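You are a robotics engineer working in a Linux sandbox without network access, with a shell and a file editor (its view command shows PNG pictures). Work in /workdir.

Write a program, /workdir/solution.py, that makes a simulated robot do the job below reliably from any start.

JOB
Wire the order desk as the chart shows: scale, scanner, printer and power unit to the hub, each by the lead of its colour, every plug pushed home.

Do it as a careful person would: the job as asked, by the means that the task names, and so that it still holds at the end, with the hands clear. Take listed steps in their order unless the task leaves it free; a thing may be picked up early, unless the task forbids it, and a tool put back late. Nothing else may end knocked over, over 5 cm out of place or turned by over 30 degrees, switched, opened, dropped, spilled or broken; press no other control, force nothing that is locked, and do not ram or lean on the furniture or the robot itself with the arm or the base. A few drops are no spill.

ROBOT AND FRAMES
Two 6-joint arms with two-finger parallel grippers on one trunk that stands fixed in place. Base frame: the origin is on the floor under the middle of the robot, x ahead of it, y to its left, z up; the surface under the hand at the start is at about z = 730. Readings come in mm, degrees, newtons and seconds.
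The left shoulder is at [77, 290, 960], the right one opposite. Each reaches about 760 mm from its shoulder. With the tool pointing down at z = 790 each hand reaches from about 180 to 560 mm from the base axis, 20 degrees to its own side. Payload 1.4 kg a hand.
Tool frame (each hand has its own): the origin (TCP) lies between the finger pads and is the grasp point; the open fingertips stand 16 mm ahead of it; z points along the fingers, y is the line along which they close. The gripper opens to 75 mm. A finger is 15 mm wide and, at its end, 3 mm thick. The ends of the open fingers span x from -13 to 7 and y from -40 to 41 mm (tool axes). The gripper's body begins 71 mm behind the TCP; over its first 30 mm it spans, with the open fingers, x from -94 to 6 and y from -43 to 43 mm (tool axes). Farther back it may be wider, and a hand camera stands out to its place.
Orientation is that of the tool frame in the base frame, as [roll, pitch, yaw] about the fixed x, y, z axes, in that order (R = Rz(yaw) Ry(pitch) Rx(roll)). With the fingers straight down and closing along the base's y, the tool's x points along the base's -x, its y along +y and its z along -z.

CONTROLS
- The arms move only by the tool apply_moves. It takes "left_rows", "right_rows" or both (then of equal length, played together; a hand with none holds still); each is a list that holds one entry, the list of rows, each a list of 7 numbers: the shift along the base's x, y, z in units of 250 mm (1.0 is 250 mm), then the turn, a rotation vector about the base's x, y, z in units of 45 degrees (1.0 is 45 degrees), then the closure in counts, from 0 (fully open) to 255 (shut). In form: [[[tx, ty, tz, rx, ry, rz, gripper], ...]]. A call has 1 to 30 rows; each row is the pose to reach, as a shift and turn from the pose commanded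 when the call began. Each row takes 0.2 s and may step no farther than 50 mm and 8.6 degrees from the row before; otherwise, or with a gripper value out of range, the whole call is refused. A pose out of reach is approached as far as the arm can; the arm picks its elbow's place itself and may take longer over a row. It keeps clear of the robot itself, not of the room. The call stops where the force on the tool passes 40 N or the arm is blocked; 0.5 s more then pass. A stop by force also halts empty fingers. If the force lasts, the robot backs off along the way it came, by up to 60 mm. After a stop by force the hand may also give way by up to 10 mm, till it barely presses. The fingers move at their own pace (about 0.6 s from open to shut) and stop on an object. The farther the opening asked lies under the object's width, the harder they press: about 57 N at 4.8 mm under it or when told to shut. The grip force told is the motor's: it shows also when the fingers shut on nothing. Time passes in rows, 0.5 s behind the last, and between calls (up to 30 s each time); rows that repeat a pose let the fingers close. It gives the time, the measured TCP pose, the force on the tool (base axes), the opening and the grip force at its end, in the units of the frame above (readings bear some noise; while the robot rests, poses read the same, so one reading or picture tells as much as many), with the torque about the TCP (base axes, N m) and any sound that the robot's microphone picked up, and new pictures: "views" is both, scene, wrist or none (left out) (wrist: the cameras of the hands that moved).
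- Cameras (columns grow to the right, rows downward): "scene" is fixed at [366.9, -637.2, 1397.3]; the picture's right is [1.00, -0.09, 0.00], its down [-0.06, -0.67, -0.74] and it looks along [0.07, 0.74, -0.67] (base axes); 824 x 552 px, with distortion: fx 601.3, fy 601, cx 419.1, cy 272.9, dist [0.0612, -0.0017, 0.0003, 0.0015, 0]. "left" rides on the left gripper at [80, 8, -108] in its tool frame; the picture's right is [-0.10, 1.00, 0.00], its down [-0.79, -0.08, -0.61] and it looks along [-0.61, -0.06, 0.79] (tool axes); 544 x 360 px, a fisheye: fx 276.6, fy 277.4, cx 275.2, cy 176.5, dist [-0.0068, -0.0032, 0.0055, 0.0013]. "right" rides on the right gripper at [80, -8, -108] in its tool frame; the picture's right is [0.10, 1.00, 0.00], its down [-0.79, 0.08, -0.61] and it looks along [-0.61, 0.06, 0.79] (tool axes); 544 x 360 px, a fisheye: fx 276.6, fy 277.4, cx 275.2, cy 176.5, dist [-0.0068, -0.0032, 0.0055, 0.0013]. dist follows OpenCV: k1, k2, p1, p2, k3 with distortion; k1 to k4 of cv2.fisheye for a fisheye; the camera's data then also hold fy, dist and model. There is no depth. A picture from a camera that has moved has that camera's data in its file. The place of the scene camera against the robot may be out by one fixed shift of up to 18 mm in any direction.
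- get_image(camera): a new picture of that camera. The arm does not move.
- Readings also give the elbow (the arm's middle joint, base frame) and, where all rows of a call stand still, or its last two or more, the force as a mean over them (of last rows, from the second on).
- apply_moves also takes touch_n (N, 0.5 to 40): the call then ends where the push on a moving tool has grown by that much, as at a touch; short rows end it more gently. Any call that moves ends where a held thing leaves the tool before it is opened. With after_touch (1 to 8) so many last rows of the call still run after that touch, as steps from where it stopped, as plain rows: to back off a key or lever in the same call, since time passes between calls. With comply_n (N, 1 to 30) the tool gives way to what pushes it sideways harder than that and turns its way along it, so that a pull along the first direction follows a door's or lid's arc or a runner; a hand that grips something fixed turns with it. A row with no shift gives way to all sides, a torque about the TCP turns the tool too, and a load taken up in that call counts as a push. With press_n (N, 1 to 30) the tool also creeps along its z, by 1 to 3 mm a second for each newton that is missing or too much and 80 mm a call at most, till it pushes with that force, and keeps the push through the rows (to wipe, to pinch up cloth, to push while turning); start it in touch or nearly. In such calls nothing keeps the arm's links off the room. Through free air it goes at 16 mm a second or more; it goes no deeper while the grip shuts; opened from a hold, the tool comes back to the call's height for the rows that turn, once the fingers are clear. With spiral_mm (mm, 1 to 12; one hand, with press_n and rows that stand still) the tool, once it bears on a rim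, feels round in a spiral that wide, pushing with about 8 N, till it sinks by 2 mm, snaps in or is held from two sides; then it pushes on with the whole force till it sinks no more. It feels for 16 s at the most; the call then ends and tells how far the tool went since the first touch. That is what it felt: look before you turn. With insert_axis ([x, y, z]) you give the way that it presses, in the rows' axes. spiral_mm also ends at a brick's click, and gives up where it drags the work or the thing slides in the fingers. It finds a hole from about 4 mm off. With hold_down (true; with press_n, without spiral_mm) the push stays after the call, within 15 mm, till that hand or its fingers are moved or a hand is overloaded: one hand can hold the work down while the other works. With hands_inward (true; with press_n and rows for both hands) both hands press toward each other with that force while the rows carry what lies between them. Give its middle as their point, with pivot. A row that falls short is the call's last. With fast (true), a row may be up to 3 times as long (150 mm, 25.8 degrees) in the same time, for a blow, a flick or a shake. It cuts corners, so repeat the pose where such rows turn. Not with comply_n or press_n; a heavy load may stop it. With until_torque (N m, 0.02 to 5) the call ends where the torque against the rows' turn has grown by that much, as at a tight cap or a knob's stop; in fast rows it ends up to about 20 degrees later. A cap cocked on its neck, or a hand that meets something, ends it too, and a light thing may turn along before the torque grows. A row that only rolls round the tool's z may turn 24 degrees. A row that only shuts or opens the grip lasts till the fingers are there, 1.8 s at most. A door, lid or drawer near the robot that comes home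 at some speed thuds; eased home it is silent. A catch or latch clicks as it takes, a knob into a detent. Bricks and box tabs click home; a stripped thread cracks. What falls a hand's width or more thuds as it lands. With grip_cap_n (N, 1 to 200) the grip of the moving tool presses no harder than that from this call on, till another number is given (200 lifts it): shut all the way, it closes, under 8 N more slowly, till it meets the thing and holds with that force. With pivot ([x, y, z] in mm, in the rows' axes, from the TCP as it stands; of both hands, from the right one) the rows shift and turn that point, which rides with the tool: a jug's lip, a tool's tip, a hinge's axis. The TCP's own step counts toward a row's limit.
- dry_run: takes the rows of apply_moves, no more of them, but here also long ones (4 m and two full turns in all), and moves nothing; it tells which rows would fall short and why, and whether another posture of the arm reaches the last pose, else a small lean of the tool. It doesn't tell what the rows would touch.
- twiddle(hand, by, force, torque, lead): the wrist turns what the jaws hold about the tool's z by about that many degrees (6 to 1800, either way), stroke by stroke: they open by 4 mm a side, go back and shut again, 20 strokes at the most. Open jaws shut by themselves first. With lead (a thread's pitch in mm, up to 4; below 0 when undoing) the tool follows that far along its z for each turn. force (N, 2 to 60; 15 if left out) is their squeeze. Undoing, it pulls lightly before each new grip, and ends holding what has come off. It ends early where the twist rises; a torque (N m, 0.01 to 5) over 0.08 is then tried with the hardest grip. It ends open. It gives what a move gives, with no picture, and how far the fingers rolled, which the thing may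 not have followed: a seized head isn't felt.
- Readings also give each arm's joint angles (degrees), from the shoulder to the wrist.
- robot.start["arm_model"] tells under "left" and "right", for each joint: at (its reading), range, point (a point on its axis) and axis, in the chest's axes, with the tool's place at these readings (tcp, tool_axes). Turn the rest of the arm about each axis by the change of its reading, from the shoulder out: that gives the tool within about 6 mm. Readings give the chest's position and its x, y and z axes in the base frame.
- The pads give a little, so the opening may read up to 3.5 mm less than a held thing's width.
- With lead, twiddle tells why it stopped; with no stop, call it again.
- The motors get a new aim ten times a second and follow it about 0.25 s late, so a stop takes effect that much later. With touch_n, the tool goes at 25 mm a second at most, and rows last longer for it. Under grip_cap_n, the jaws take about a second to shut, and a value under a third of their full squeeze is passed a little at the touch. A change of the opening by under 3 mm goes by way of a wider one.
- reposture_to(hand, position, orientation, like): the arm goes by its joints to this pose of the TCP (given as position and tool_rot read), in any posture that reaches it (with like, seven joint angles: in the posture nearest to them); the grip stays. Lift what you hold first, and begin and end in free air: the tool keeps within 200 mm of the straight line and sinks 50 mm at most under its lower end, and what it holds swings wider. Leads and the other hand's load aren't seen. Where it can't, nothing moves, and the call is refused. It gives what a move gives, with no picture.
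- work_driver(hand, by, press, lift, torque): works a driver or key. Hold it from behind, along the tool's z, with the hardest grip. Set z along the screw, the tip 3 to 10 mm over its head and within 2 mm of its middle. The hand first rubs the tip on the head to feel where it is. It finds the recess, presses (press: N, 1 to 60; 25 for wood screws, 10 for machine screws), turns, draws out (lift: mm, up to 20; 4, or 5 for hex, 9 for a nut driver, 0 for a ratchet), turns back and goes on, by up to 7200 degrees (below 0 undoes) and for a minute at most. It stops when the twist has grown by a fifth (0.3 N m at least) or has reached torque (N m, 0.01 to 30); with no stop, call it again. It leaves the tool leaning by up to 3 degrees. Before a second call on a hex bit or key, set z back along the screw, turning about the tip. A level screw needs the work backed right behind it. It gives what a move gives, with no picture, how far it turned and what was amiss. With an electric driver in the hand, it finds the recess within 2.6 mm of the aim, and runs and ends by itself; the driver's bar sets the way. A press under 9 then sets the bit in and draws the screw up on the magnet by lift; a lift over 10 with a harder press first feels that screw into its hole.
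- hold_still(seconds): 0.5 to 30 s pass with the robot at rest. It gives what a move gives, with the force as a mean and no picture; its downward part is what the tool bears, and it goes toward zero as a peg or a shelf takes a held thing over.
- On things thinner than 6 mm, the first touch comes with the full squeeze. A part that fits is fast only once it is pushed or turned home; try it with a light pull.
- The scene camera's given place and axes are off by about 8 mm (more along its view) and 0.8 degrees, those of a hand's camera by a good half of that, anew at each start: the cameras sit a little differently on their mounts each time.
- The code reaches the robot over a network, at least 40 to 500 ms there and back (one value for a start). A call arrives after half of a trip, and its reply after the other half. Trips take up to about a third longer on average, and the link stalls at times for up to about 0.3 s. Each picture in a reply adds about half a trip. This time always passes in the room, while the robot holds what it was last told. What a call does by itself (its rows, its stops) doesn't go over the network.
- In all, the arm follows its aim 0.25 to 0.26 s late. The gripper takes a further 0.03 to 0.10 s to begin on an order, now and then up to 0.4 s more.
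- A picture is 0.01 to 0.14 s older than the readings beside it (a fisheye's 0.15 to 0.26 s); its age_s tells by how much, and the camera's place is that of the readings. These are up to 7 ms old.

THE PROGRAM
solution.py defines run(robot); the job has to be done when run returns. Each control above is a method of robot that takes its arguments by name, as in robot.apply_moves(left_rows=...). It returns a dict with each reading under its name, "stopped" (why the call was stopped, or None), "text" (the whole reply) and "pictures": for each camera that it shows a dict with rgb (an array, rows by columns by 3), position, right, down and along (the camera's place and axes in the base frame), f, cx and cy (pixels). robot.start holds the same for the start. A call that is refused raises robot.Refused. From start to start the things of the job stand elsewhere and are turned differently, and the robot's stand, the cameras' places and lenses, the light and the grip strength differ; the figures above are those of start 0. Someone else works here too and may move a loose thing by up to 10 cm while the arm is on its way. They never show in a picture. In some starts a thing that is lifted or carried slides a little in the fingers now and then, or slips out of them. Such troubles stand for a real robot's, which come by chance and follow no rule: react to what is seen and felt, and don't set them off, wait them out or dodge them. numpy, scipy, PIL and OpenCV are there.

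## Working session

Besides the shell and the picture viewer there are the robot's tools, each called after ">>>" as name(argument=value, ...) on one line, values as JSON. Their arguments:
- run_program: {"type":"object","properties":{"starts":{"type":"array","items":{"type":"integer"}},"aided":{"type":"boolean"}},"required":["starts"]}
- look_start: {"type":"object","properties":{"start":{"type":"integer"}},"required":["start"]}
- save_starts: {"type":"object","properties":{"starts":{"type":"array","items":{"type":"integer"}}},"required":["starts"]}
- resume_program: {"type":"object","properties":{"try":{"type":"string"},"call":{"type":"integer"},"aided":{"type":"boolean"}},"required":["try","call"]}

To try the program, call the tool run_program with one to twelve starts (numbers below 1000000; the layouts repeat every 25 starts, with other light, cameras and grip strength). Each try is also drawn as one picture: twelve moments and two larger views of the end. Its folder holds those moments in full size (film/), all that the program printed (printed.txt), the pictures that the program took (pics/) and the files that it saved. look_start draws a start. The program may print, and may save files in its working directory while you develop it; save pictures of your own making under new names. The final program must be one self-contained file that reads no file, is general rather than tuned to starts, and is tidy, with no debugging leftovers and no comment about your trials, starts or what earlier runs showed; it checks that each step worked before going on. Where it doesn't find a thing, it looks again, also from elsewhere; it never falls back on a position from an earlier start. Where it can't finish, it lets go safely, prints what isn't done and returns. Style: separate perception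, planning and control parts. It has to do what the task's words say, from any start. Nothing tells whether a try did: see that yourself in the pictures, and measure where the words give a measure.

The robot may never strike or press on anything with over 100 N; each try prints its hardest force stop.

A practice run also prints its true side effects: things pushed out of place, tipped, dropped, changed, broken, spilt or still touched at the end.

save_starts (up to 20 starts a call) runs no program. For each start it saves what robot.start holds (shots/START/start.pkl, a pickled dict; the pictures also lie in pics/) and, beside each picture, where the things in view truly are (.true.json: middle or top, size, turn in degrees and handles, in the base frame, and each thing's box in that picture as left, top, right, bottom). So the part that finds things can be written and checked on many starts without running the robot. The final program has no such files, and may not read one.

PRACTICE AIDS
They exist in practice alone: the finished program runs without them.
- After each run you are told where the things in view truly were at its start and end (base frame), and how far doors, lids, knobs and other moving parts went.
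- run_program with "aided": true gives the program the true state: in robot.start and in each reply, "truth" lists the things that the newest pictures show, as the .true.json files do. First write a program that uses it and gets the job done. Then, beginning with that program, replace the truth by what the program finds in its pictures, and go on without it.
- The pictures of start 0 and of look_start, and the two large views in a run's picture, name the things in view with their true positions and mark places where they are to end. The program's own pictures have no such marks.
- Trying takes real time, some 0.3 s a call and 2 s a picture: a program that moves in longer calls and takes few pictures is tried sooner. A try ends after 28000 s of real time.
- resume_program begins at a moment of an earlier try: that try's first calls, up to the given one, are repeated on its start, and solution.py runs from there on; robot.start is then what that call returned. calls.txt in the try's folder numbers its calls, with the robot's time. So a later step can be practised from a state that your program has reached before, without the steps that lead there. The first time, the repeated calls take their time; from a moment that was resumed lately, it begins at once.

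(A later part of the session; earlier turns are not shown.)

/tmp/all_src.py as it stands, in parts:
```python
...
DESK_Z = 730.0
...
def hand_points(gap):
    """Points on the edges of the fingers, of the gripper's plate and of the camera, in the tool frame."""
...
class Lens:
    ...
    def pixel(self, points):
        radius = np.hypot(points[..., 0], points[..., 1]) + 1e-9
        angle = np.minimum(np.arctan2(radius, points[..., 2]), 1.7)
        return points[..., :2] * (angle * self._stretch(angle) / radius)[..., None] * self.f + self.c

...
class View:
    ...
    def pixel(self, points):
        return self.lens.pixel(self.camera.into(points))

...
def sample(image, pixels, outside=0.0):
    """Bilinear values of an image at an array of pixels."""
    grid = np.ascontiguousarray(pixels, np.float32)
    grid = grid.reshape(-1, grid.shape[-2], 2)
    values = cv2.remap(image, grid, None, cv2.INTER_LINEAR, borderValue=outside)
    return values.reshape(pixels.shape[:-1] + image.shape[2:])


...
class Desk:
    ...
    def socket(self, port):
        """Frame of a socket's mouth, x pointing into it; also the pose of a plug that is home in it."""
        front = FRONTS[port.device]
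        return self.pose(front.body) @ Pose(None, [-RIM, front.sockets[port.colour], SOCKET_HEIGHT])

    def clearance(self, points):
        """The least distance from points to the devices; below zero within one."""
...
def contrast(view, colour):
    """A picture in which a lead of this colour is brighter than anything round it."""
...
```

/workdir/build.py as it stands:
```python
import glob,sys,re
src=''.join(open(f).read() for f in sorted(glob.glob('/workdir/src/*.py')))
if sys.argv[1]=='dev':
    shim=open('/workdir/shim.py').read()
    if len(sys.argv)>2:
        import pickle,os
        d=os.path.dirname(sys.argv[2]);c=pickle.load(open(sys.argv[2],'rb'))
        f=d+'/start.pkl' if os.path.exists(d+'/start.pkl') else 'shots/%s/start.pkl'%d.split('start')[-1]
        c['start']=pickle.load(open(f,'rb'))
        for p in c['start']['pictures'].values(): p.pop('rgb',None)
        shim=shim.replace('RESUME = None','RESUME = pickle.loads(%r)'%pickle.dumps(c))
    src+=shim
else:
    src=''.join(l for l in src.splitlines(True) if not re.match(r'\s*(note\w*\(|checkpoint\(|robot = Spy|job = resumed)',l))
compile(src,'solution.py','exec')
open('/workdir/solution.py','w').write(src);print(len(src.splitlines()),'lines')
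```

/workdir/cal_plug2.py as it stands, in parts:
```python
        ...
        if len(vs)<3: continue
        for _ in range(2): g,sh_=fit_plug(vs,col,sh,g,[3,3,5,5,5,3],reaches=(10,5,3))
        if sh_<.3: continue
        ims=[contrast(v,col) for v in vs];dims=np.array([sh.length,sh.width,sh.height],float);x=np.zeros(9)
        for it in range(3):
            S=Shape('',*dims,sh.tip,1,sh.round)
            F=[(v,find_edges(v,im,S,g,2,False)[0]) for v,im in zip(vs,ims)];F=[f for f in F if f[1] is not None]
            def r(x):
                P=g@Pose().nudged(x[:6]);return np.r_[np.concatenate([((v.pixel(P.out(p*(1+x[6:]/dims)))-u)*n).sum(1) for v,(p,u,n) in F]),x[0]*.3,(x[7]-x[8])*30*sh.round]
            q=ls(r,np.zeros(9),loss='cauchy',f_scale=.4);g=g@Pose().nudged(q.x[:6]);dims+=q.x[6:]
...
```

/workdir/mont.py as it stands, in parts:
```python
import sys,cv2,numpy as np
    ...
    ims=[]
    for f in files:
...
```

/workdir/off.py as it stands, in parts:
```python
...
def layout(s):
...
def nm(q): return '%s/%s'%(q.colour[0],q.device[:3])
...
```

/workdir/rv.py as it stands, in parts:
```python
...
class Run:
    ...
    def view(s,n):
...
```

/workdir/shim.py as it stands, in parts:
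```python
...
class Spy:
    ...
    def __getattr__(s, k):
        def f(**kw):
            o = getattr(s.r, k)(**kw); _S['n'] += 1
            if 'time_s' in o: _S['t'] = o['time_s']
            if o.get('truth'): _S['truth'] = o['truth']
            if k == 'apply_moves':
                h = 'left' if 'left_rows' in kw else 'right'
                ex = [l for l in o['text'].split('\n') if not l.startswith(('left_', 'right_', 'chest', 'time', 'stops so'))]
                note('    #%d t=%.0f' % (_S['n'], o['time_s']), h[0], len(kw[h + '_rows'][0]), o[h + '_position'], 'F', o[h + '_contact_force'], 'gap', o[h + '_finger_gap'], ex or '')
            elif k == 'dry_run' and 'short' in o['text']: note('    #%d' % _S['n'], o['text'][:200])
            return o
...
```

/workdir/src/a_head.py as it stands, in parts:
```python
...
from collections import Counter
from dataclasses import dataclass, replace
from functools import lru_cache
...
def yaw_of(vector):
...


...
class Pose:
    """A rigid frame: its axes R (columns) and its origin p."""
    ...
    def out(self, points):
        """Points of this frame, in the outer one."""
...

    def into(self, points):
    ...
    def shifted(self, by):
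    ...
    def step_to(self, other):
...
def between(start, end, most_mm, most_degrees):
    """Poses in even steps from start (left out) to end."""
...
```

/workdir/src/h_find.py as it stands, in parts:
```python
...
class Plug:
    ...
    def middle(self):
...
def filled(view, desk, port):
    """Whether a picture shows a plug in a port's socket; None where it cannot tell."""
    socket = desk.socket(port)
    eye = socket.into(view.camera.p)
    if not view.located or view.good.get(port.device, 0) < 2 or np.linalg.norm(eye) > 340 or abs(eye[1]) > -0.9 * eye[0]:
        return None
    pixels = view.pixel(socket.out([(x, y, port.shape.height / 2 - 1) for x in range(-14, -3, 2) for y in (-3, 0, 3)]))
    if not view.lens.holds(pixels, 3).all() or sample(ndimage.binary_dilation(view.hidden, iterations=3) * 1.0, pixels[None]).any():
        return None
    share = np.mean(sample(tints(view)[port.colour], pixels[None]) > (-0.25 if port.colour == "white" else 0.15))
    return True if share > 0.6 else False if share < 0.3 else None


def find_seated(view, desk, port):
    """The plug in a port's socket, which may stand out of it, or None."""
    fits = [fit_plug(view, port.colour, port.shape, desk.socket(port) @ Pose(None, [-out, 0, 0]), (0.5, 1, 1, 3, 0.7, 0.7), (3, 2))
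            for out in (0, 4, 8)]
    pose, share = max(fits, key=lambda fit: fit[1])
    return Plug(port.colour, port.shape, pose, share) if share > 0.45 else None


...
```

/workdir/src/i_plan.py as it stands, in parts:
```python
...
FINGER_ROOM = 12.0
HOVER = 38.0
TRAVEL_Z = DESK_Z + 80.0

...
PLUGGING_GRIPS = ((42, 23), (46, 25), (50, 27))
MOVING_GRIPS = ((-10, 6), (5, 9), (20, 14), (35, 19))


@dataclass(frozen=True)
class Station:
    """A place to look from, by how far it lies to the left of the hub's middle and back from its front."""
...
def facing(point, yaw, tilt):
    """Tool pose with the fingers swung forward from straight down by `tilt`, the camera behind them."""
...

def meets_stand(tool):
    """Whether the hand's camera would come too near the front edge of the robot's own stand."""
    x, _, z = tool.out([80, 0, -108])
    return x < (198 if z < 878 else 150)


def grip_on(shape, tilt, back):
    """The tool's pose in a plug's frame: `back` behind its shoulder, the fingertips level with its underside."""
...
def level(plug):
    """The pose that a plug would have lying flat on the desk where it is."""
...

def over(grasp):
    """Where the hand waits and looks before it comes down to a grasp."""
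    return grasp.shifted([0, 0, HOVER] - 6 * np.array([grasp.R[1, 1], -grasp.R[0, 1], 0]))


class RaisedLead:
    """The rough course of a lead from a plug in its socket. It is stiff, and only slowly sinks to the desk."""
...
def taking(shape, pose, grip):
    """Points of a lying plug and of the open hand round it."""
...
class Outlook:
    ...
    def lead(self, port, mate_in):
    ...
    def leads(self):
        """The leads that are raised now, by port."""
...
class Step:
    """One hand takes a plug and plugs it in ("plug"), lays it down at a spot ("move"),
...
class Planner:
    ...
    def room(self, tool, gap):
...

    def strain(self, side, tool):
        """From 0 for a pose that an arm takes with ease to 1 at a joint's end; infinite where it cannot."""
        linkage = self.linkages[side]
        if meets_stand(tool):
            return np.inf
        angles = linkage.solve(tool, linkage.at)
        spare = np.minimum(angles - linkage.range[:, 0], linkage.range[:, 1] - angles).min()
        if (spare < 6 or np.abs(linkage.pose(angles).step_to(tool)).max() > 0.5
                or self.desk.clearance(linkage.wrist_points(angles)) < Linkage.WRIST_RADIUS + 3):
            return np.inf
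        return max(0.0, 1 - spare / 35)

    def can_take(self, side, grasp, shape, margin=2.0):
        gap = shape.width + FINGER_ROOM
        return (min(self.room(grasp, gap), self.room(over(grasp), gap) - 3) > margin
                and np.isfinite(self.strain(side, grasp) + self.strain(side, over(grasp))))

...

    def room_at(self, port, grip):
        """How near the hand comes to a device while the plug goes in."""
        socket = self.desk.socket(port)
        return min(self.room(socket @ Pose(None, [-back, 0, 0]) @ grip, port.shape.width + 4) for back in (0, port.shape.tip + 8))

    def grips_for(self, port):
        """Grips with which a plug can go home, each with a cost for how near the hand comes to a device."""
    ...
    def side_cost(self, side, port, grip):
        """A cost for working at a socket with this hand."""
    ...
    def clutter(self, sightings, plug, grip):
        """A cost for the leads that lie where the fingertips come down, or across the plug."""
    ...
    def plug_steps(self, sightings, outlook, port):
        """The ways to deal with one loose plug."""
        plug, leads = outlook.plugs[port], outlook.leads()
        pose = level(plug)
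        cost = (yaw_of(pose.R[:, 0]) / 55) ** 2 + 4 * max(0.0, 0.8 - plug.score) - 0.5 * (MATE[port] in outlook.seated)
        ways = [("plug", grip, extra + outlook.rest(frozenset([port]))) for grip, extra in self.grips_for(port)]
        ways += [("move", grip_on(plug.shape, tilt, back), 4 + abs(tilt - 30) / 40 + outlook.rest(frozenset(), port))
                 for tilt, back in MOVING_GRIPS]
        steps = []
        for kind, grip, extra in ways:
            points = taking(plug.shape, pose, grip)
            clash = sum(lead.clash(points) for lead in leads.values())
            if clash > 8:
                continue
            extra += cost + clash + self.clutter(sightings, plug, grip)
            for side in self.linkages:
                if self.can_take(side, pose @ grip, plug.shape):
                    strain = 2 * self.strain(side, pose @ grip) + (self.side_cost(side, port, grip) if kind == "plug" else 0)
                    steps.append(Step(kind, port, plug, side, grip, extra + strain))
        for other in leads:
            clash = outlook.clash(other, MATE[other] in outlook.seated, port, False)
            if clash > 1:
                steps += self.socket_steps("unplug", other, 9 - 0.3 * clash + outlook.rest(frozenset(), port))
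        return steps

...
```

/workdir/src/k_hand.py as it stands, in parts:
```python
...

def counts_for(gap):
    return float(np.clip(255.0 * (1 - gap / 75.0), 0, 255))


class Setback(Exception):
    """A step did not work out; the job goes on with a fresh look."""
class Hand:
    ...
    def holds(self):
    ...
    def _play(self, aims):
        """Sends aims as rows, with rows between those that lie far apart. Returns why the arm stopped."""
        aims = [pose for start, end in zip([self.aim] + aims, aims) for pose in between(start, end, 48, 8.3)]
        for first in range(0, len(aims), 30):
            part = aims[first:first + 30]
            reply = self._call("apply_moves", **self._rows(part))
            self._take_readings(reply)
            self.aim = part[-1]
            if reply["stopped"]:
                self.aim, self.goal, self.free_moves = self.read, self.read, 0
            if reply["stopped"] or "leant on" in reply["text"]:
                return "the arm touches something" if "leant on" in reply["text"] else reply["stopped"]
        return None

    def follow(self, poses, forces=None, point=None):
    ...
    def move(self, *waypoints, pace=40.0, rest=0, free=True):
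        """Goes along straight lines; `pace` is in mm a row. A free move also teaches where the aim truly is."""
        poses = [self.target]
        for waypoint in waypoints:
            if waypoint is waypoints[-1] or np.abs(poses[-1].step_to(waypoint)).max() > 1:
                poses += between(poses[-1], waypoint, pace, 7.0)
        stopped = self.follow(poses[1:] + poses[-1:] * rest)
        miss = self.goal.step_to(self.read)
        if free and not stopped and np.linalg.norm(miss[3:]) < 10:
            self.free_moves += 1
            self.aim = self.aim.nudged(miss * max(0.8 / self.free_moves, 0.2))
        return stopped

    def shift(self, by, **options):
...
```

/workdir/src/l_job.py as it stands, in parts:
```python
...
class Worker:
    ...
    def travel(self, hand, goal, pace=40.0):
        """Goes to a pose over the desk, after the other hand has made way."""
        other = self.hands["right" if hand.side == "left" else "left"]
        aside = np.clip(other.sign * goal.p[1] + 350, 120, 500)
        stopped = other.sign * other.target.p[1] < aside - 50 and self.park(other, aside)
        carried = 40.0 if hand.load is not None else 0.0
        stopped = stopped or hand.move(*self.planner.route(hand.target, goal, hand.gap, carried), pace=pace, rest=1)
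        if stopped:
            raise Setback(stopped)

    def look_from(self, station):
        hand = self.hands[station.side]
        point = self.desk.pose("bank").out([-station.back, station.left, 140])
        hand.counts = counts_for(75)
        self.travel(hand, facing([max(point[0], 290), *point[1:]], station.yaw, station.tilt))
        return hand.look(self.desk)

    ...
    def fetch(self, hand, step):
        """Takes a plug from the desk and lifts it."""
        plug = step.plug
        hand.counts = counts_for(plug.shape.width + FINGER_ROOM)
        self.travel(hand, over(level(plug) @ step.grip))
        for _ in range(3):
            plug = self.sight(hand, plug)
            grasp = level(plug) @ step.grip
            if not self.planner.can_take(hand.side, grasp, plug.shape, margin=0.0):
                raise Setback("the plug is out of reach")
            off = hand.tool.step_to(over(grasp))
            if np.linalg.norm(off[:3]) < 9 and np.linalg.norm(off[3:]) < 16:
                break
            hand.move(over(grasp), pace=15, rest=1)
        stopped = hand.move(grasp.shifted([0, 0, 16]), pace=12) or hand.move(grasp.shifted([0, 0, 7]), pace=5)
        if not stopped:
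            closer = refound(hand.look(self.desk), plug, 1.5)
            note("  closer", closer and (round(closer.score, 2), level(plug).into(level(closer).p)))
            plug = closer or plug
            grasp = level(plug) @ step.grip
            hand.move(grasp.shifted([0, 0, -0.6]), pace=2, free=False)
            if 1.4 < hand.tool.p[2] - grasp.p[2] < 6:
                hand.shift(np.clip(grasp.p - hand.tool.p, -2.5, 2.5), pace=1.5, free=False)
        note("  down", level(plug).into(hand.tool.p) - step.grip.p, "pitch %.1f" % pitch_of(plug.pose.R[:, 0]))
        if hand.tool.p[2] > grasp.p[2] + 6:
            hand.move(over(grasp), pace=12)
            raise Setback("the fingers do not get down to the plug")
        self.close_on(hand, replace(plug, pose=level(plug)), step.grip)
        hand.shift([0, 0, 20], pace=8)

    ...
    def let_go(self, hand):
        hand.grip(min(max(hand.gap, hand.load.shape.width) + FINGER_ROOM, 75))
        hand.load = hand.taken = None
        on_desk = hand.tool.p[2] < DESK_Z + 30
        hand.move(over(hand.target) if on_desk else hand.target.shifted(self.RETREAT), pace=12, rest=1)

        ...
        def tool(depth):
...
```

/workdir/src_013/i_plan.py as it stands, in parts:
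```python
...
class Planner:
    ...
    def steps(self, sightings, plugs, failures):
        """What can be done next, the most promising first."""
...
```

```bash
cd /workdir && grep -h "out of reach" runs/01[6-9]*/log.txt runs/020*/log.txt | head -10; cat dg.sh; cat off.py; cat rv.py; cat probe.py; nproc
```

```text
SETBACK the plug is out of reach
SETBACK the plug is out of reach
    #141 t=190 r 11 [317.4, -18.0, 811.6] F [-0.3, -0.9, -0.2] gap 28.6 ["right hand out of reach, approached as far as the arm can: row 9 (row 9: the arm would meet the robot's body; short by 31.0 mm and 2.0 degrees)", "right joints allow a turn about the tool's z of: [0.0, -160.0]"]
right hand out of reach, approached as far as the arm can: row 9 (row 9: the arm would meet the robot's body; short by 31.0 mm and 2.0 degrees)
{'stopped': None, 'time_s': 190.1, 'right hand out of reach, approached as far as the arm can': "row 9 (row 9: the arm would meet the robot's body; short by 31.0 mm and 2.0 degrees)", "right joints allow a turn about the tool's z of": [0.0, -160.0], 'chest position': [-0.0, 0.1, 959.8], 'chest axes': [[1.0, 0.0, 0.0], [0.0, 1.0, 0.0], [0.0, 0.0, 1.0]], 'stops so far': 4}
#!/bin/bash
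# digest of a run number
for d in /workdir/runs/$1_start*; do echo "== $d"; grep -E "^(STEP|SETBACK|CONTRARY|END)|leant|pop'\]" $d/log.txt | sed -E 's/ real=[0-9]+//; s/cost //; s/\[ *([-0-9]+)\. +([-0-9]+)\. +[0-9]+\.\]/(\1,\2)/g; s/^STEP //' | cut -c1-110; done
"""offline layouts from truth"""
exec(open('/workdir/rv.py').read())
def things(s):
    T={}
    for f in glob.glob(f'/workdir/shots/{s}/pics/*.true.json'):
        for t in json.load(open(f))['things']: T[(t['name'],tuple(t['centre']))]=t
    return list(T.values())
def layout(s):
    T=things(s);D=Desk();P={}
    for t in T:
        if t['name']=='postal scale': P['scale']=np.r_[Pose(heading(t['yaw']+90),t['centre']).out([-95,-62,0])[:2],t['yaw']+90]
        if t['name']=='slip printer': P['printer']=np.r_[Pose(heading(t['yaw']+90),t['centre']).out([-75,67,0])[:2],t['yaw']+90]
    if s==0: P['scale']=np.array([587.,261,15])
    ys=[P[k][1]-o for k,o in(('scale',218),('printer',-222)) if k in P];xs=[P[k][0]-10 for k in P]
    known={0:(537,50),1:(437,-50),2:(487,-100),3:(537,100),4:(537,100),6:(487,-100),7:(487,-50),8:(487,50),10:(537,-100),13:(487,-50),14:(487,-50),16:(487,0),17:(487,50),18:(537,-50),19:(487,-50),20:(537,-100),21:(537,50),23:(487,50)}
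    b=known.get(s,(37+50*round((np.mean(xs)-37)/50),50*round(np.mean(ys)/50)))
    D.add('bank',[*b,0])
    P.setdefault('printer',np.array([b[0]+20,b[1]-222,-5.]));P.setdefault('scale',np.array([b[0]+10,b[1]+220,5.]))
    for k,v in P.items(): D.add(k,v)
    plugs={};TP=true_plugs(T)
    for c in WIRING:
        ps=sorted([p for p in TP if p.colour==c],key=lambda p:-p.middle[1])
        for port in [q for q in PORTS if q.colour==c]:
            m=[p for p in ps if p.shape is port.shape]
            if m: plugs[port]=m[0];ps.remove(m[0])
    return D,plugs
st=pickle.load(open('/workdir/shots/0/start.pkl','rb'));LK={s:Linkage(st,s) for s in('left','right')}
def nm(q): return '%s/%s'%(q.colour[0],q.device[:3])
def note_options(s): pass
"""replay helpers: looks of a run"""
import glob,pickle,json
_src=''.join(open(f).read() for f in sorted(glob.glob('/workdir/src/*.py')))
open('/tmp/all_src.py','w').write(_src)
exec(compile(_src,'/tmp/all_src.py','exec'))
np.set_printoptions(precision=2,suppress=True,linewidth=200)
from mont import mont
SH={s.name:s for s in(USB_A,USB_C,JACK,BARREL,NETWORK)}
_L={}
class Run:
    def __init__(s,d):
        s.d=d='/workdir/runs/'+d;s.looks=pickle.load(open(d+'/looks.pkl','rb'))
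        fs=[f for f in sorted(glob.glob(d+'/pics/*.png'),key=lambda f:int(f.split('/')[-1].split('_')[0])) if '/000_' not in f and 'scene' not in f]
        s.files=dict(zip([l['n'] for l in s.looks],fs));s.by={l['n']:l for l in s.looks}
        if len(fs)!=len(s.looks): print('count mismatch',d,len(fs),len(s.looks))
    def view(s,n):
        l=s.by[n];f=s.files[n];p=json.load(open(f[:-4]+'.json'));p=p.get('camera',p);p['rgb']=cv2.imread(f)[:,:,::-1].copy()
        k=(p['f'],p['cx'],p['cy'])
        if k not in _L:_L[k]=Lens(p)
        cam=Pose(*l['camera']);mount=Pose(*l['mount'])
        v=View(_L[k],p,cam@mount.inv,l['gap']);v.camera=cam;v.mount=mount;v.located=l['located'];v.l=l;v.n=n
        h=hidden_by_hand(v.lens,mount,v.gap).astype(np.uint8)
        v.load=l['load'] and Plug(l['load'][0],SH[l['load'][1]],Pose(*l['load'][2]),1,0)
        if v.load: draw_plug(h,v,v.load.shape,v.tool@v.load.pose)
        v.hidden=v.covered=h>0
        D=Desk();D.names=list(l['names']);D.places=l['places'].copy();D.covariance=l['cov'].copy();D.seated={PORTS[i] for i in l['seated']};v.desk=D
        return v
TOT={47:USB_A,44:USB_C,52:JACK,48:BARREL,51:NETWORK}
def true_plugs(T):
    R=[]
    for t in T:
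        if t['name'].endswith(' plug') and 'size' in t and int(max(t['size'])) in TOT:
            sh=TOT[int(max(t['size']))];H=heading(t['yaw']+90,90-t.get('tilt',90))
            R.append(Plug(t['name'][:-5],sh,Pose(H,np.array(t['centre'])+H[:,0]*(max(t['size'])/2-sh.tip)),1,0))
    return R
def crop(v,centre,half=(34,34),k=5,poses=(),gamma=.75,text=''):
    c=np.round(centre).astype(int);a=c-half
    M=np.array([[k,0,-a[0]*k],[0,k,-a[1]*k]],float)
    im=cv2.warpAffine((255*(np.clip(v.rgb,0,255)/255)**gamma).astype(np.uint8),M,(2*half[0]*k,2*half[1]*k),flags=cv2.INTER_CUBIC)[:,:,::-1].copy()
    for (sh,P),col in zip(poses,((0,255,0),(255,0,255),(255,255,0))):
        for px in outline(v,sh,P)[1]: cv2.circle(im,tuple(np.round((px-a)*k).astype(int)),1,col,-1)
    im=im[::-1,::-1].copy();cv2.putText(im,text or str(v.n),(4,14),0,.45,(0,255,255),1);return im
def grid(ims,cols,out='/workdir/v/a.png'):
    ims=list(ims)
    while len(ims)%cols: ims.append(np.zeros_like(ims[0]))
    cv2.imwrite(out,np.vstack([np.hstack(ims[i:i+cols]) for i in range(0,len(ims),cols)]))
def map_offset(r):
    """true frame -> map frame, from lying plugs seen at the hover (xy shift and yaw about the bank), using the last map"""
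    A=[];B=[]
    for l in r.looks[::3]:
        if l['load'] or not l['located'] or l['gap']<45: continue
        v=r.view(l['n'])
        for p in true_plugs(l['truth']):
            if p.middle[2]>740 or not v.lens.holds(v.pixel(p.middle),25) or np.linalg.norm(p.middle-v.camera.p)>300 or p.colour=='white': continue
            P,s=fit_plug(v,p.colour,p.shape,p.pose,(2,1,2,4,4,.3),(6,3,2))
            if s>.9: A.append(p.middle);B.append(P.out([-p.shape.length/2,0,0]))
        if len(A)>30: break
    A=np.array(A);B=np.array(B);a=A.mean(0);b=B.mean(0);X=A-a;Y=B-b
    th=np.degrees(np.arctan2((X[:,0]*Y[:,1]-X[:,1]*Y[:,0]).sum(),(X[:,:2]*Y[:,:2]).sum()));R=heading(th)
    M=Pose(R,(b-R@a)*[1,1,0]);return M,(M.out(A)-B).std(0)
def held_truth(v,M):
    P=[p for p in true_plugs(v.l['truth']) if p.colour==v.load.colour and p.shape is v.load.shape]
    return min((M@p.pose for p in P),key=lambda Q:np.linalg.norm(Q.p-v.tool.p),default=None)
import sys,subprocess
subprocess.run(['python','/workdir/build.py','dev']+sys.argv[2:])
open('/workdir/solution.py','a').write(open(sys.argv[1]).read())
2grep: runs/020*/log.txt: No such file or directory
```

```bash
cd /workdir && ./dg.sh 017 | head -150; cat runs/018*/log.txt | cut -c1-420 | head -40
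```

```text
== /workdir/runs/017_start0
shove
#27 t=47 move b/hub left tilt 35 5.3 (465,-108) yaw -8 SPOT (461,-53)
#52 t=89 plug r/hub left tilt 46 2.9 (428,95) yaw -12 
#80 t=133 plug r/sca left tilt 50 2.3 (470,185) yaw 15 
#109 t=180 plug w/pow right tilt 42 2.7 (479,-14) yaw -10 
#138 t=226 plug w/hub right tilt 42 2.3 (489,49) yaw 32 
#168 t=275 plug b/hub left tilt 42 2.2 (447,-51) yaw 3 
#199 t=326 plug b/pri right tilt 42 1.3 (440,-268) yaw -58 
#223 t=364 plug y/hub left tilt 42 0.7 (488,240) yaw -4 
#251 t=406 plug y/sca left tilt 42 0.3 (482,360) yaw 48 
END t=450 {'snap': 8, 'pop': 0} []
== /workdir/runs/017_start10
#13 t=21 plug r/sca left tilt 50 8.2 (458,-23) yaw 12 
#43 t=67 plug r/hub left tilt 46 4.8 (479,-61) yaw -20 
#77 t=123 plug w/hub right tilt 42 5.1 (444,-88) yaw -5 
#107 t=170 plug y/hub right tilt 42 2.8 (494,104) yaw 26 
#137 t=220 plug y/sca left tilt 42 2.3 (414,219) yaw 65 
#160 t=255 plug b/hub right tilt 42 1.1 (488,-251) yaw -6 
#197 t=316 plug w/pow right tilt 42 0.3 (493,-202) yaw 15 
SETBACK the fingers do not get down to the plug
#208 t=332 plug b/pri right tilt 42 0.6 (467,-400) yaw -45 
SETBACK the fingers do not get down to the plug
#219 t=348 plug w/pow right tilt 42 2.8 (493,-202) yaw 15 
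SETBACK the plug sits badly in the fingers
#239 t=375 plug b/pri right tilt 42 2.7 (462,-386) yaw -43 
#266 t=417 move w/pow right tilt 35 3.7 (471,-248) yaw -16 SPOT (476,-242)
#286 t=444 plug w/pow right tilt 42 4.6 (468,-247) yaw -16 
END t=491 {'snap': 8, 'pop': 0} []
== /workdir/runs/017_start14
#13 t=21 move w/pow left tilt 35 6.6 (416,-115) yaw 19 SPOT (428,-153)
#36 t=58 plug w/hub right tilt 42 2.5 (392,-47) yaw 22 
SETBACK the plug is out of reach
#47 t=79 plug r/hub left tilt 46 2.5 (387,6) yaw -5 
SETBACK the plug sits badly in the fingers
#68 t=108 plug r/sca left tilt 50 2.5 (395,78) yaw 1 
#108 t=173 plug b/hub right tilt 42 2.9 (426,-202) yaw -17 
#139 t=219 plug b/pri right tilt 42 2.7 (374,-356) yaw -55 
#165 t=258 plug y/hub right tilt 42 2.5 (394,136) yaw 6 
#194 t=303 plug y/sca left tilt 42 2.3 (370,264) yaw 63 
CONTRARY #220 r/hub True
#230 t=356 plug r/hub right tilt 46 2.6 (438,8) yaw -21 
#254 t=389 plug w/hub right tilt 42 3.4 (392,-48) yaw 23 
#281 t=426 plug w/pow right tilt 42 -0.5 (426,-166) yaw -0 
END t=468 {'snap': 8, 'pop': 0} []
== /workdir/runs/017_start3
CONTRARY #6 r/sca True
shove
CONTRARY #33 r/sca True
#48 t=85 plug w/pow right tilt 42 3.3 (475,-64) yaw -4 
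CONTRARY #73 r/sca True
#87 t=148 plug w/hub right tilt 42 2.8 (487,12) yaw -1 
SETBACK the plug does not go in
CONTRARY #138 r/sca True
#152 t=262 plug b/pri right tilt 42 3.5 (450,-274) yaw 0 
SETBACK the fingers do not get down to the plug
#163 t=277 plug r/hub left tilt 50 3.6 (504,243) yaw 31 
#195 t=328 plug r/sca left tilt 50 2.5 (462,311) yaw 40 
#224 t=370 plug b/hub left tilt 42 2.7 (440,-96) yaw 4 
#255 t=421 plug w/hub left tilt 42 3.3 (483,35) yaw 20 
CONTRARY #283 w/hub False
#297 t=487 plug b/pri right tilt 42 4.4 (443,-190) yaw -48 
SETBACK the fingers do not get down to the plug
CONTRARY #310 w/hub False
#318 t=515 move y/sca left tilt 35 5.3 (462,470) yaw 25 SPOT (519,366)
#338 t=543 move b/pri left tilt 35 5.6 (446,-191) yaw -47 SPOT (505,-102)
CONTRARY #358 w/hub False
#372 t=601 plug b/pri right tilt 42 5.7 (490,-97) yaw -12 
SETBACK the fingers do not get down to the plug
CONTRARY #383 w/hub False
#397 t=640 move b/pri right tilt 35 5.8 (500,-95) yaw -6 SPOT (525,-107)
SETBACK the fingers do not get down to the plug
CONTRARY #410 w/hub False
CONTRARY #429 w/hub True
#429 t=690 plug y/sca left tilt 42 6.5 (509,368) yaw -6 
#461 t=738 unplug r/hub left tilt 46 8.5 (523,167) yaw -0 SPOT (480,187)
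#495 t=797 plug r/hub left tilt 46 3.9 (477,182) yaw -9 
CONTRARY #534 w/hub True
#534 t=858 unplug y/sca left tilt 42 8.6 (580,323) yaw -3 SPOT (519,366)
    #544 t=875 l 4 [526.2, 324.8, 750.3] F [3.6, 0.1, 6.2] gap 13.0 ['heard: pop']
#561 t=905 plug y/sca left tilt 42 6.2 (507,366) yaw -0 
#595 t=959 plug b/pri left tilt 46 10.1 (510,-91) yaw -2 
#635 t=1028 unplug r/hub left tilt 46 11.1 (523,167) yaw -0 SPOT (480,188)
    #645 t=1044 l 4 [454.8, 175.0, 745.7] F [1.9, -0.1, 4.2] gap 15.8 ['heard: pop']
CONTRARY #658 w/pow False
CONTRARY #671 w/hub True
#671 t=1085 plug r/hub left tilt 46 3.6 (475,182) yaw -11 
CONTRARY #712 w/hub True
#712 t=1146 unplug r/hub left tilt 46 13.6 (522,167) yaw -0 SPOT (480,187)
    #722 t=1162 l 4 [475.8, 173.1, 755.4] F [0.2, 0.5, 1.9] gap 15.8 ['heard: pop']
CONTRARY #745 w/hub True
#745 t=1199 unplug y/sca left tilt 42 8.1 (581,323) yaw -3 SPOT (519,366)
    #755 t=1214 l 4 [524.4, 323.4, 750.0] F [3.0, -0.2, 5.2] gap 13.0 ['heard: pop']
CONTRARY #769 r/hub True
#779 t=1251 plug y/sca left tilt 42 3.1 (507,367) yaw -0 
CONTRARY #807 r/hub True
#817 t=1307 plug r/hub left tilt 46 3.3 (494,170) yaw -9 
SETBACK the plug sits badly in the fingers
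CONTRARY #835 r/hub True
CONTRARY #855 w/hub True
#855 t=1362 plug r/hub left tilt 46 5.7 (492,164) yaw -11 
CONTRARY #897 w/hub True
#897 t=1425 unplug r/hub left tilt 46 16.2 (522,167) yaw -0 SPOT (479,187)
    #907 t=1441 l 4 [467.3, 173.2, 755.0] F [0.2, 0.3, 1.5] gap 15.8 ['heard: pop']
CONTRARY #928 r/hub True
CONTRARY #936 w/hub True
#936 t=1486 plug r/hub left tilt 46 6.0 (492,171) yaw -9 
CONTRARY #977 w/hub True
#977 t=1546 unplug r/hub left tilt 46 18.7 (522,167) yaw -0 SPOT (479,188)
    #987 t=1562 l 4 [471.9, 173.2, 757.4] F [0.5, -0.2, 2.6] gap 15.8 ['heard: pop']
CONTRARY #1013 w/hub True
#1013 t=1603 plug r/hub left tilt 46 5.7 (475,182) yaw -11 
CONTRARY #1054 w/hub True
CONTRARY #1061 w/hub False
#1075 t=1697 unplug r/hub left tilt 46 21.2 (522,167) yaw -0 SPOT (480,187)
SETBACK the plug does not come out
CONTRARY #1093 w/hub False
CONTRARY #1114 w/hub True
#1114 t=1758 unplug r/hub left tilt 46 23.6 (522,167) yaw -0 SPOT (479,188)
    #1124 t=1774 l 4 [455.6, 177.3, 747.1] F [1.2, 0.0, 4.7] gap 15.8 ['heard: pop']
CONTRARY #1150 w/hub True
CONTRARY #1156 w/hub False
#1168 t=1846 plug r/hub left tilt 46 5.9 (479,181) yaw -10 
CONTRARY #1196 w/hub False
CONTRARY #1217 w/hub True
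#1217 t=1919 unplug r/hub left tilt 46 26.1 (522,167) yaw -0 SPOT (480,188)
#1253 t=1977 plug r/hub left tilt 46 6.0 (481,182) yaw -11 
CONTRARY #1290 w/hub True
#1290 t=2032 unplug r/hub left tilt 46 28.6 (522,168) yaw -0 SPOT (479,188)
    #1301 t=2051 l 7 [455.7, 170.0, 743.1] F [4.0, 0.3, 6.3] gap 15.8 ['heard: pop']
CONTRARY #1327 w/hub True
CONTRARY #1333 w/hub False
#1345 t=2123 plug r/hub left tilt 46 5.8 (475,185) yaw -8 
CONTRARY #1373 w/hub False
CONTRARY #1394 w/hub True
#1394 t=2196 unplug r/hub left tilt 46 31.1 (522,167) yaw -0 SPOT (480,188)
CONTRARY #1430 w/hub True
#1430 t=2251 plug r/hub left tilt 46 5.9 (477,182) yaw -9 
CONTRARY #1468 w/hub True
#1468 t=2309 unplug r/hub left tilt 46 33.5 (522,167) yaw -0 SPOT (479,188)
CONTRARY #1504 w/hub True
CONTRARY #1511 w/hub False
#1523 t=2398 move r/hub left tilt 35 6.0 (480,179) yaw -12 SPOT (460,168)
CONTRARY #1544 w/hub False
CONTRARY #1556 w/hub True
#1563 t=2458 plug r/hub left tilt 46 6.1 (461,160) yaw -29 
#1605 t=2522 unplug r/hub left tilt 46 36.1 (522,167) yaw -0 SPOT (479,187)
SETBACK the plug does not come out
CONTRARY #1637 w/hub True
#1637 t=2573 unplug r/hub left tilt 46 38.6 (522,167) yaw -0 SPOT (479,187)cat: 'runs/018*/log.txt': No such file or directory
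```

```bash
cd /workdir && cp -r src src_020 && python - <<'EOF'
import re
def sub(f,a,b,n=1):
    s=open(f).read(); assert s.count(a)>=1,(f,a); 
    if n==1: assert s.count(a)==1,(f,a,s.count(a))
    open(f,'w').write(s.replace(a,b))
K='src/k_hand.py';I='src/i_plan.py';J='src/l_job.py';H='src/h_find.py'
sub(K,'''            if reply["stopped"]:
                self.aim, self.goal, self.free_moves = self.read, self.read, 0
            if reply["stopped"] or "leant on" in reply["text"]:
                return "the arm touches something" if "leant on" in reply["text"] else reply["stopped"]
        return None
''','''            stopped = reply["stopped"] or (FALLS_SHORT if "out of reach" in reply["text"] else None)
            if stopped:
                self.aim, self.goal, self.free_moves = self.read, self.read, 0
            if stopped or "leant on" in reply["text"]:
                return stopped or "the arm touches something"
        return None
''')
sub(K,'''def counts_for(gap):''','''FALLS_SHORT = "the arm falls short"


def counts_for(gap):''')
sub(K,'''        if free and not stopped and np.linalg.norm(miss[3:]) < 10:
            self.free_moves += 1
''','''        far = np.linalg.norm(miss[3:]) > 10
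        if free and not stopped and (not far or self.goal.p[2] > DESK_Z + 35):
            self.free_moves = 1 if far else self.free_moves + 1
''')
sub(I,'''def meets_stand(tool):
    """Whether the hand's camera would come too near the front edge of the robot's own stand."""
    x, _, z = tool.out([80, 0, -108])
    return x < (198 if z < 878 else 150)
''','''def meets_stand(tool, margin=4.0):
    """Whether the hand's camera would come too near the front edge of the robot's own stand."""
    x, _, z = tool.out([80, 0, -108]) - margin
    return x < (194 if z < 874 else 146)
''')
sub(I,'''def over(grasp):
    """Where the hand waits and looks before it comes down to a grasp."""
    return grasp.shifted([0, 0, HOVER] - 6 * np.array([grasp.R[1, 1], -grasp.R[0, 1], 0]))


''','')
sub(I,'HOVER = 38.0\n','')
sub(I,'''MOVING_GRIPS = ((-10, 6), (5, 9), (20, 14), (35, 19))
''','''MOVING_GRIPS = ((-10, 6), (5, 9), (20, 14), (35, 19))

# Where the hand may wait before it comes down to a plug, as (back, up), the best first.
HOVERS = ((6, 38), (20, 36), (-8, 38), (10, 26), (30, 28))
''')
sub(I,'''    def strain(self, side, tool):
        """From 0 for a pose that an arm takes with ease to 1 at a joint's end; infinite where it cannot."""
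        linkage = self.linkages[side]
        if meets_stand(tool):
            return np.inf
''','''    def strain(self, side, tool, margin=2.0):
        """From 0 for a pose that an arm takes with ease to 1 at a joint's end; infinite where it cannot."""
        linkage = self.linkages[side]
        if meets_stand(tool, 2 * margin):
            return np.inf
''')
sub(I,'''        if (spare < 6 or''','''        if (spare < 2 + 2 * margin or''')
sub(I,'Linkage.WRIST_RADIUS + 3)','Linkage.WRIST_RADIUS + 1.5 * margin)')
s=open(I).read()
a=s.index('    def can_take(');b=s.index('    def room_at(')
s=s[:a]+'''    def over(self, grasp, gap):
        """Where the hand waits and looks before it comes down to a grasp."""
        ahead = np.array([grasp.R[1, 1], -grasp.R[0, 1], 0])
        poses = [grasp.shifted([0, 0, up] - back * ahead) for back, up in HOVERS]
        return max(poses, key=lambda pose: min(self.room(pose, gap), 8) - 20 * meets_stand(pose))

    def can_take(self, side, grasp, shape, margin=2.0):
        gap = shape.width + FINGER_ROOM
        if self.room(grasp, gap) < margin or np.isinf(self.strain(side, grasp, margin)):
            return False
        over = self.over(grasp, gap)
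        return self.room(over, gap) > margin + 3 and np.isfinite(self.strain(side, over, margin))

    def route(self, start, goal, gap, carried=0.0):
        """Waypoints to a goal: up, across clear of the devices and of the plugs in them, and down."""
        points = np.vstack([hand_points(gap), goal.into(goal.p + [carried, 0, -11])])
        routes = []
        for z, back in itertools.product((TRAVEL_Z, TRAVEL_Z + 55), range(0, 160, 10)):
            ends = [Pose(pose.R, [min(pose.p[0], max(start.p[0], goal.p[0]) - back), pose.p[1], max(pose.p[2], z)])
                    for pose in (start, goal)]
            across = [ends[0]] + between(*ends, 15, 10)
            lack = max(0.0, 16 - min(self.desk.clearance(pose.out(points)) for pose in across))
            routes.append((lack + 4 * any(map(meets_stand, across)), ends))
            if not routes[-1][0]:
                break
        ends = min(routes, key=lambda entry: entry[0])[1]
        rise = Pose(start.R, [start.p[0] - min(start.p[0] - ends[0].p[0], 25), *ends[0].p[1:]])
        return [rise] * (self.room(rise, gap) > 8) + [*ends, goal]

'''+s[b:]
open(I,'w').write(s)
sub(I,'''        steps = []
        for kind, grip, extra in ways:
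            points = taking(plug.shape, pose, grip)
            clash = sum(lead.clash(points) for lead in leads.values())
            if clash > 8:
                continue
            extra += cost + clash + self.clutter(sightings, plug, grip)
            for side in self.linkages:
                if self.can_take(side, pose @ grip, plug.shape):
                    strain = 2 * self.strain(side, pose @ grip) + (self.side_cost(side, port, grip) if kind == "plug" else 0)
                    steps.append(Step(kind, port, plug, side, grip, extra + strain))
        for other in leads:
''','''        steps, in_reach = [], False
        for kind, grip, extra in ways:
            sides = [side for side in self.linkages if self.can_take(side, pose @ grip, plug.shape)]
            in_reach |= bool(sides)
            clash = sum(lead.clash(taking(plug.shape, pose, grip)) for lead in leads.values())
            if clash > 8 or not sides:
                continue
            extra += cost + clash + self.clutter(sightings, plug, grip)
            for side in sides:
                strain = 2 * self.strain(side, pose @ grip) + (self.side_cost(side, port, grip) if kind == "plug" else 0)
                steps.append(Step(kind, port, plug, side, grip, extra + strain))
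        for other in leads if in_reach else ():
''')
# job
sub(J,'''        stopped = stopped or hand.move(*self.planner.route(hand.target, goal, hand.gap, carried), pace=pace, rest=1)
        if stopped:
            raise Setback(stopped)
''','''        for _ in range(2):
            if stopped and stopped != FALLS_SHORT:
                break
            stopped = hand.move(*self.planner.route(hand.target, goal, hand.gap, carried), pace=pace, rest=1)
            if not stopped:
                return
        raise Setback(stopped)
''')
sub(J,'''        self.travel(hand, facing([max(point[0], 290), *point[1:]], station.yaw, station.tilt))
''','''        with suppress(Setback):
            self.travel(hand, facing([max(point[0], 290), *point[1:]], station.yaw, station.tilt))
''')
sub('src/a_head.py','from dataclasses','from contextlib import suppress\nfrom dataclasses')
sub(J,'''        plug = step.plug
        hand.counts = counts_for(plug.shape.width + FINGER_ROOM)
        self.travel(hand, over(level(plug) @ step.grip))
''','''        plug, gap = step.plug, step.plug.shape.width + FINGER_ROOM
        hand.counts = counts_for(gap)
        self.travel(hand, self.planner.over(level(plug) @ step.grip, gap))
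''')
sub(J,'''            off = hand.tool.step_to(over(grasp))
''','''            over = self.planner.over(grasp, gap)
            off = hand.tool.step_to(over)
''')
sub(J,'hand.move(over(grasp), pace=15, rest=1)','hand.move(over, pace=15, rest=1)')
sub(J,'hand.move(over(grasp), pace=12)','hand.move(over, pace=12)')
sub(J,'hand.shift([0, 0, 20], pace=8)','hand.shift(0.6 * (over.p - grasp.p), pace=8)')
sub(J,'hand.move(over(hand.target) if on_desk','hand.move(self.planner.over(hand.target, hand.gap) if on_desk')
s=open(H).read()
a=s.index('    pixels = view.pixel(socket.out([(x, y, port.shape.height / 2 - 1)');b=s.index('def find_seated')
s=s[:a]+'''    reach = min(14.0, -11 * eye[0] / max(eye[2], 1.0))
    body = [(x, y, port.shape.height / 2 - 1) for x in np.linspace(-reach, -3, 5) for y in (-2.5, 0, 2.5)]
    pixels = view.pixel(socket.out(body + [(0, y, z) for y in (-14, 14) for z in (2, 5)]))
    if not view.lens.holds(pixels, 3).all() or sample(ndimage.binary_dilation(view.hidden, iterations=3) * 1.0, pixels[None]).any():
        return None
    values = sample(contrast(view, port.colour), pixels[None])[0]
    excess = np.median(values[:len(body)]) - np.median(values[len(body):])
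    return True if excess > 0.3 else False if excess < 0.2 else None


'''+s[b:]
open(H,'w').write(s)
sub('shim.py',"'time', 'stops so'))]","'time', 'stops so')) and 'joints allow' not in l]")
EOF
grep -n "over(" src/*.py; python build.py dev
cat > /tmp/t1.py <<'EOF'
exec(open('/workdir/off.py').read())
import time
for s in range(25):
    D,plugs=layout(s);P=Planner(D,LK);out=[]
    for port,plug in plugs.items():
        pose=level(plug)
        a=[sd[0] for sd in LK if any(P.can_take(sd,pose@g,plug.shape) for g,_ in P.grips_for(port))]
        b=[sd[0] for sd in LK if any(P.can_take(sd,pose@grip_on(plug.shape,*g),plug.shape) for g in MOVING_GRIPS)]
        if not a: out.append('%s(%d,%d|%d) mv:%s'%(nm(port),*plug.middle[:2],yaw_of(pose.R[:,0]),''.join(b)))
    print(s,len(plugs),D.places[0,:2],out)
EOF
time python /tmp/t1.py
```

```text
src/f_desk.py:170:    def discover(self, view, doubt):
src/i_plan.py:188:    def over(self, grasp, gap):
src/i_plan.py:198:        over = self.over(grasp, gap)
src/k_hand.py:139:        desk.discover(view, doubt)
src/l_job.py:190:        self.travel(hand, self.planner.over(level(plug) @ step.grip, gap))
src/l_job.py:196:            over = self.planner.over(grasp, gap)
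src/l_job.py:257:        hand.move(self.planner.over(hand.target, hand.gap) if on_desk else hand.target.shifted(self.RETREAT), pace=12, rest=1)
src/l_job.py:434:    def recover(self, hand, step):
src/l_job.py:452:            self.recover(hand, step)
2157 lines
0 8 [537.  50.] []
1 8 [437. -50.] []
2 8 [ 487. -100.] []
3 8 [537. 100.] []
4 8 [537. 100.] []
5 8 [587. 100.] []
6 8 [ 487. -100.] ['b/pri(331,-415|-18) mv:r']
7 8 [487. -50.] ['y/sca(289,189|13) mv:l', 'y/hub(330,18|13) mv:lr']
8 8 [487.  50.] ['b/hub(319,-129|29) mv:lr']
9 8 [537. -50.] []
10 8 [ 537. -100.] []
11 8 [487.   0.] ['b/hub(331,-131|6) mv:lr']
12 8 [537.  50.] []
13 8 [487. -50.] ['y/hub(314,85|-10) mv:lr']
14 8 [487. -50.] []
15 8 [537.   0.] []
16 8 [487.   0.] ['b/hub(333,-159|7) mv:lr']
17 8 [487.  50.] ['b/hub(331,-6|-5) mv:lr', 'b/pri(316,-181|-5) mv:lr']
18 8 [537. -50.] []
19 8 [487. -50.] []
20 8 [ 537. -100.] []
21 8 [537.  50.] []
22 8 [487. -50.] []
23 8 [487.  50.] []
24 8 [537. 100.] []
real	0m9.240s
user	0m9.318s
sys	0m0.076s
```

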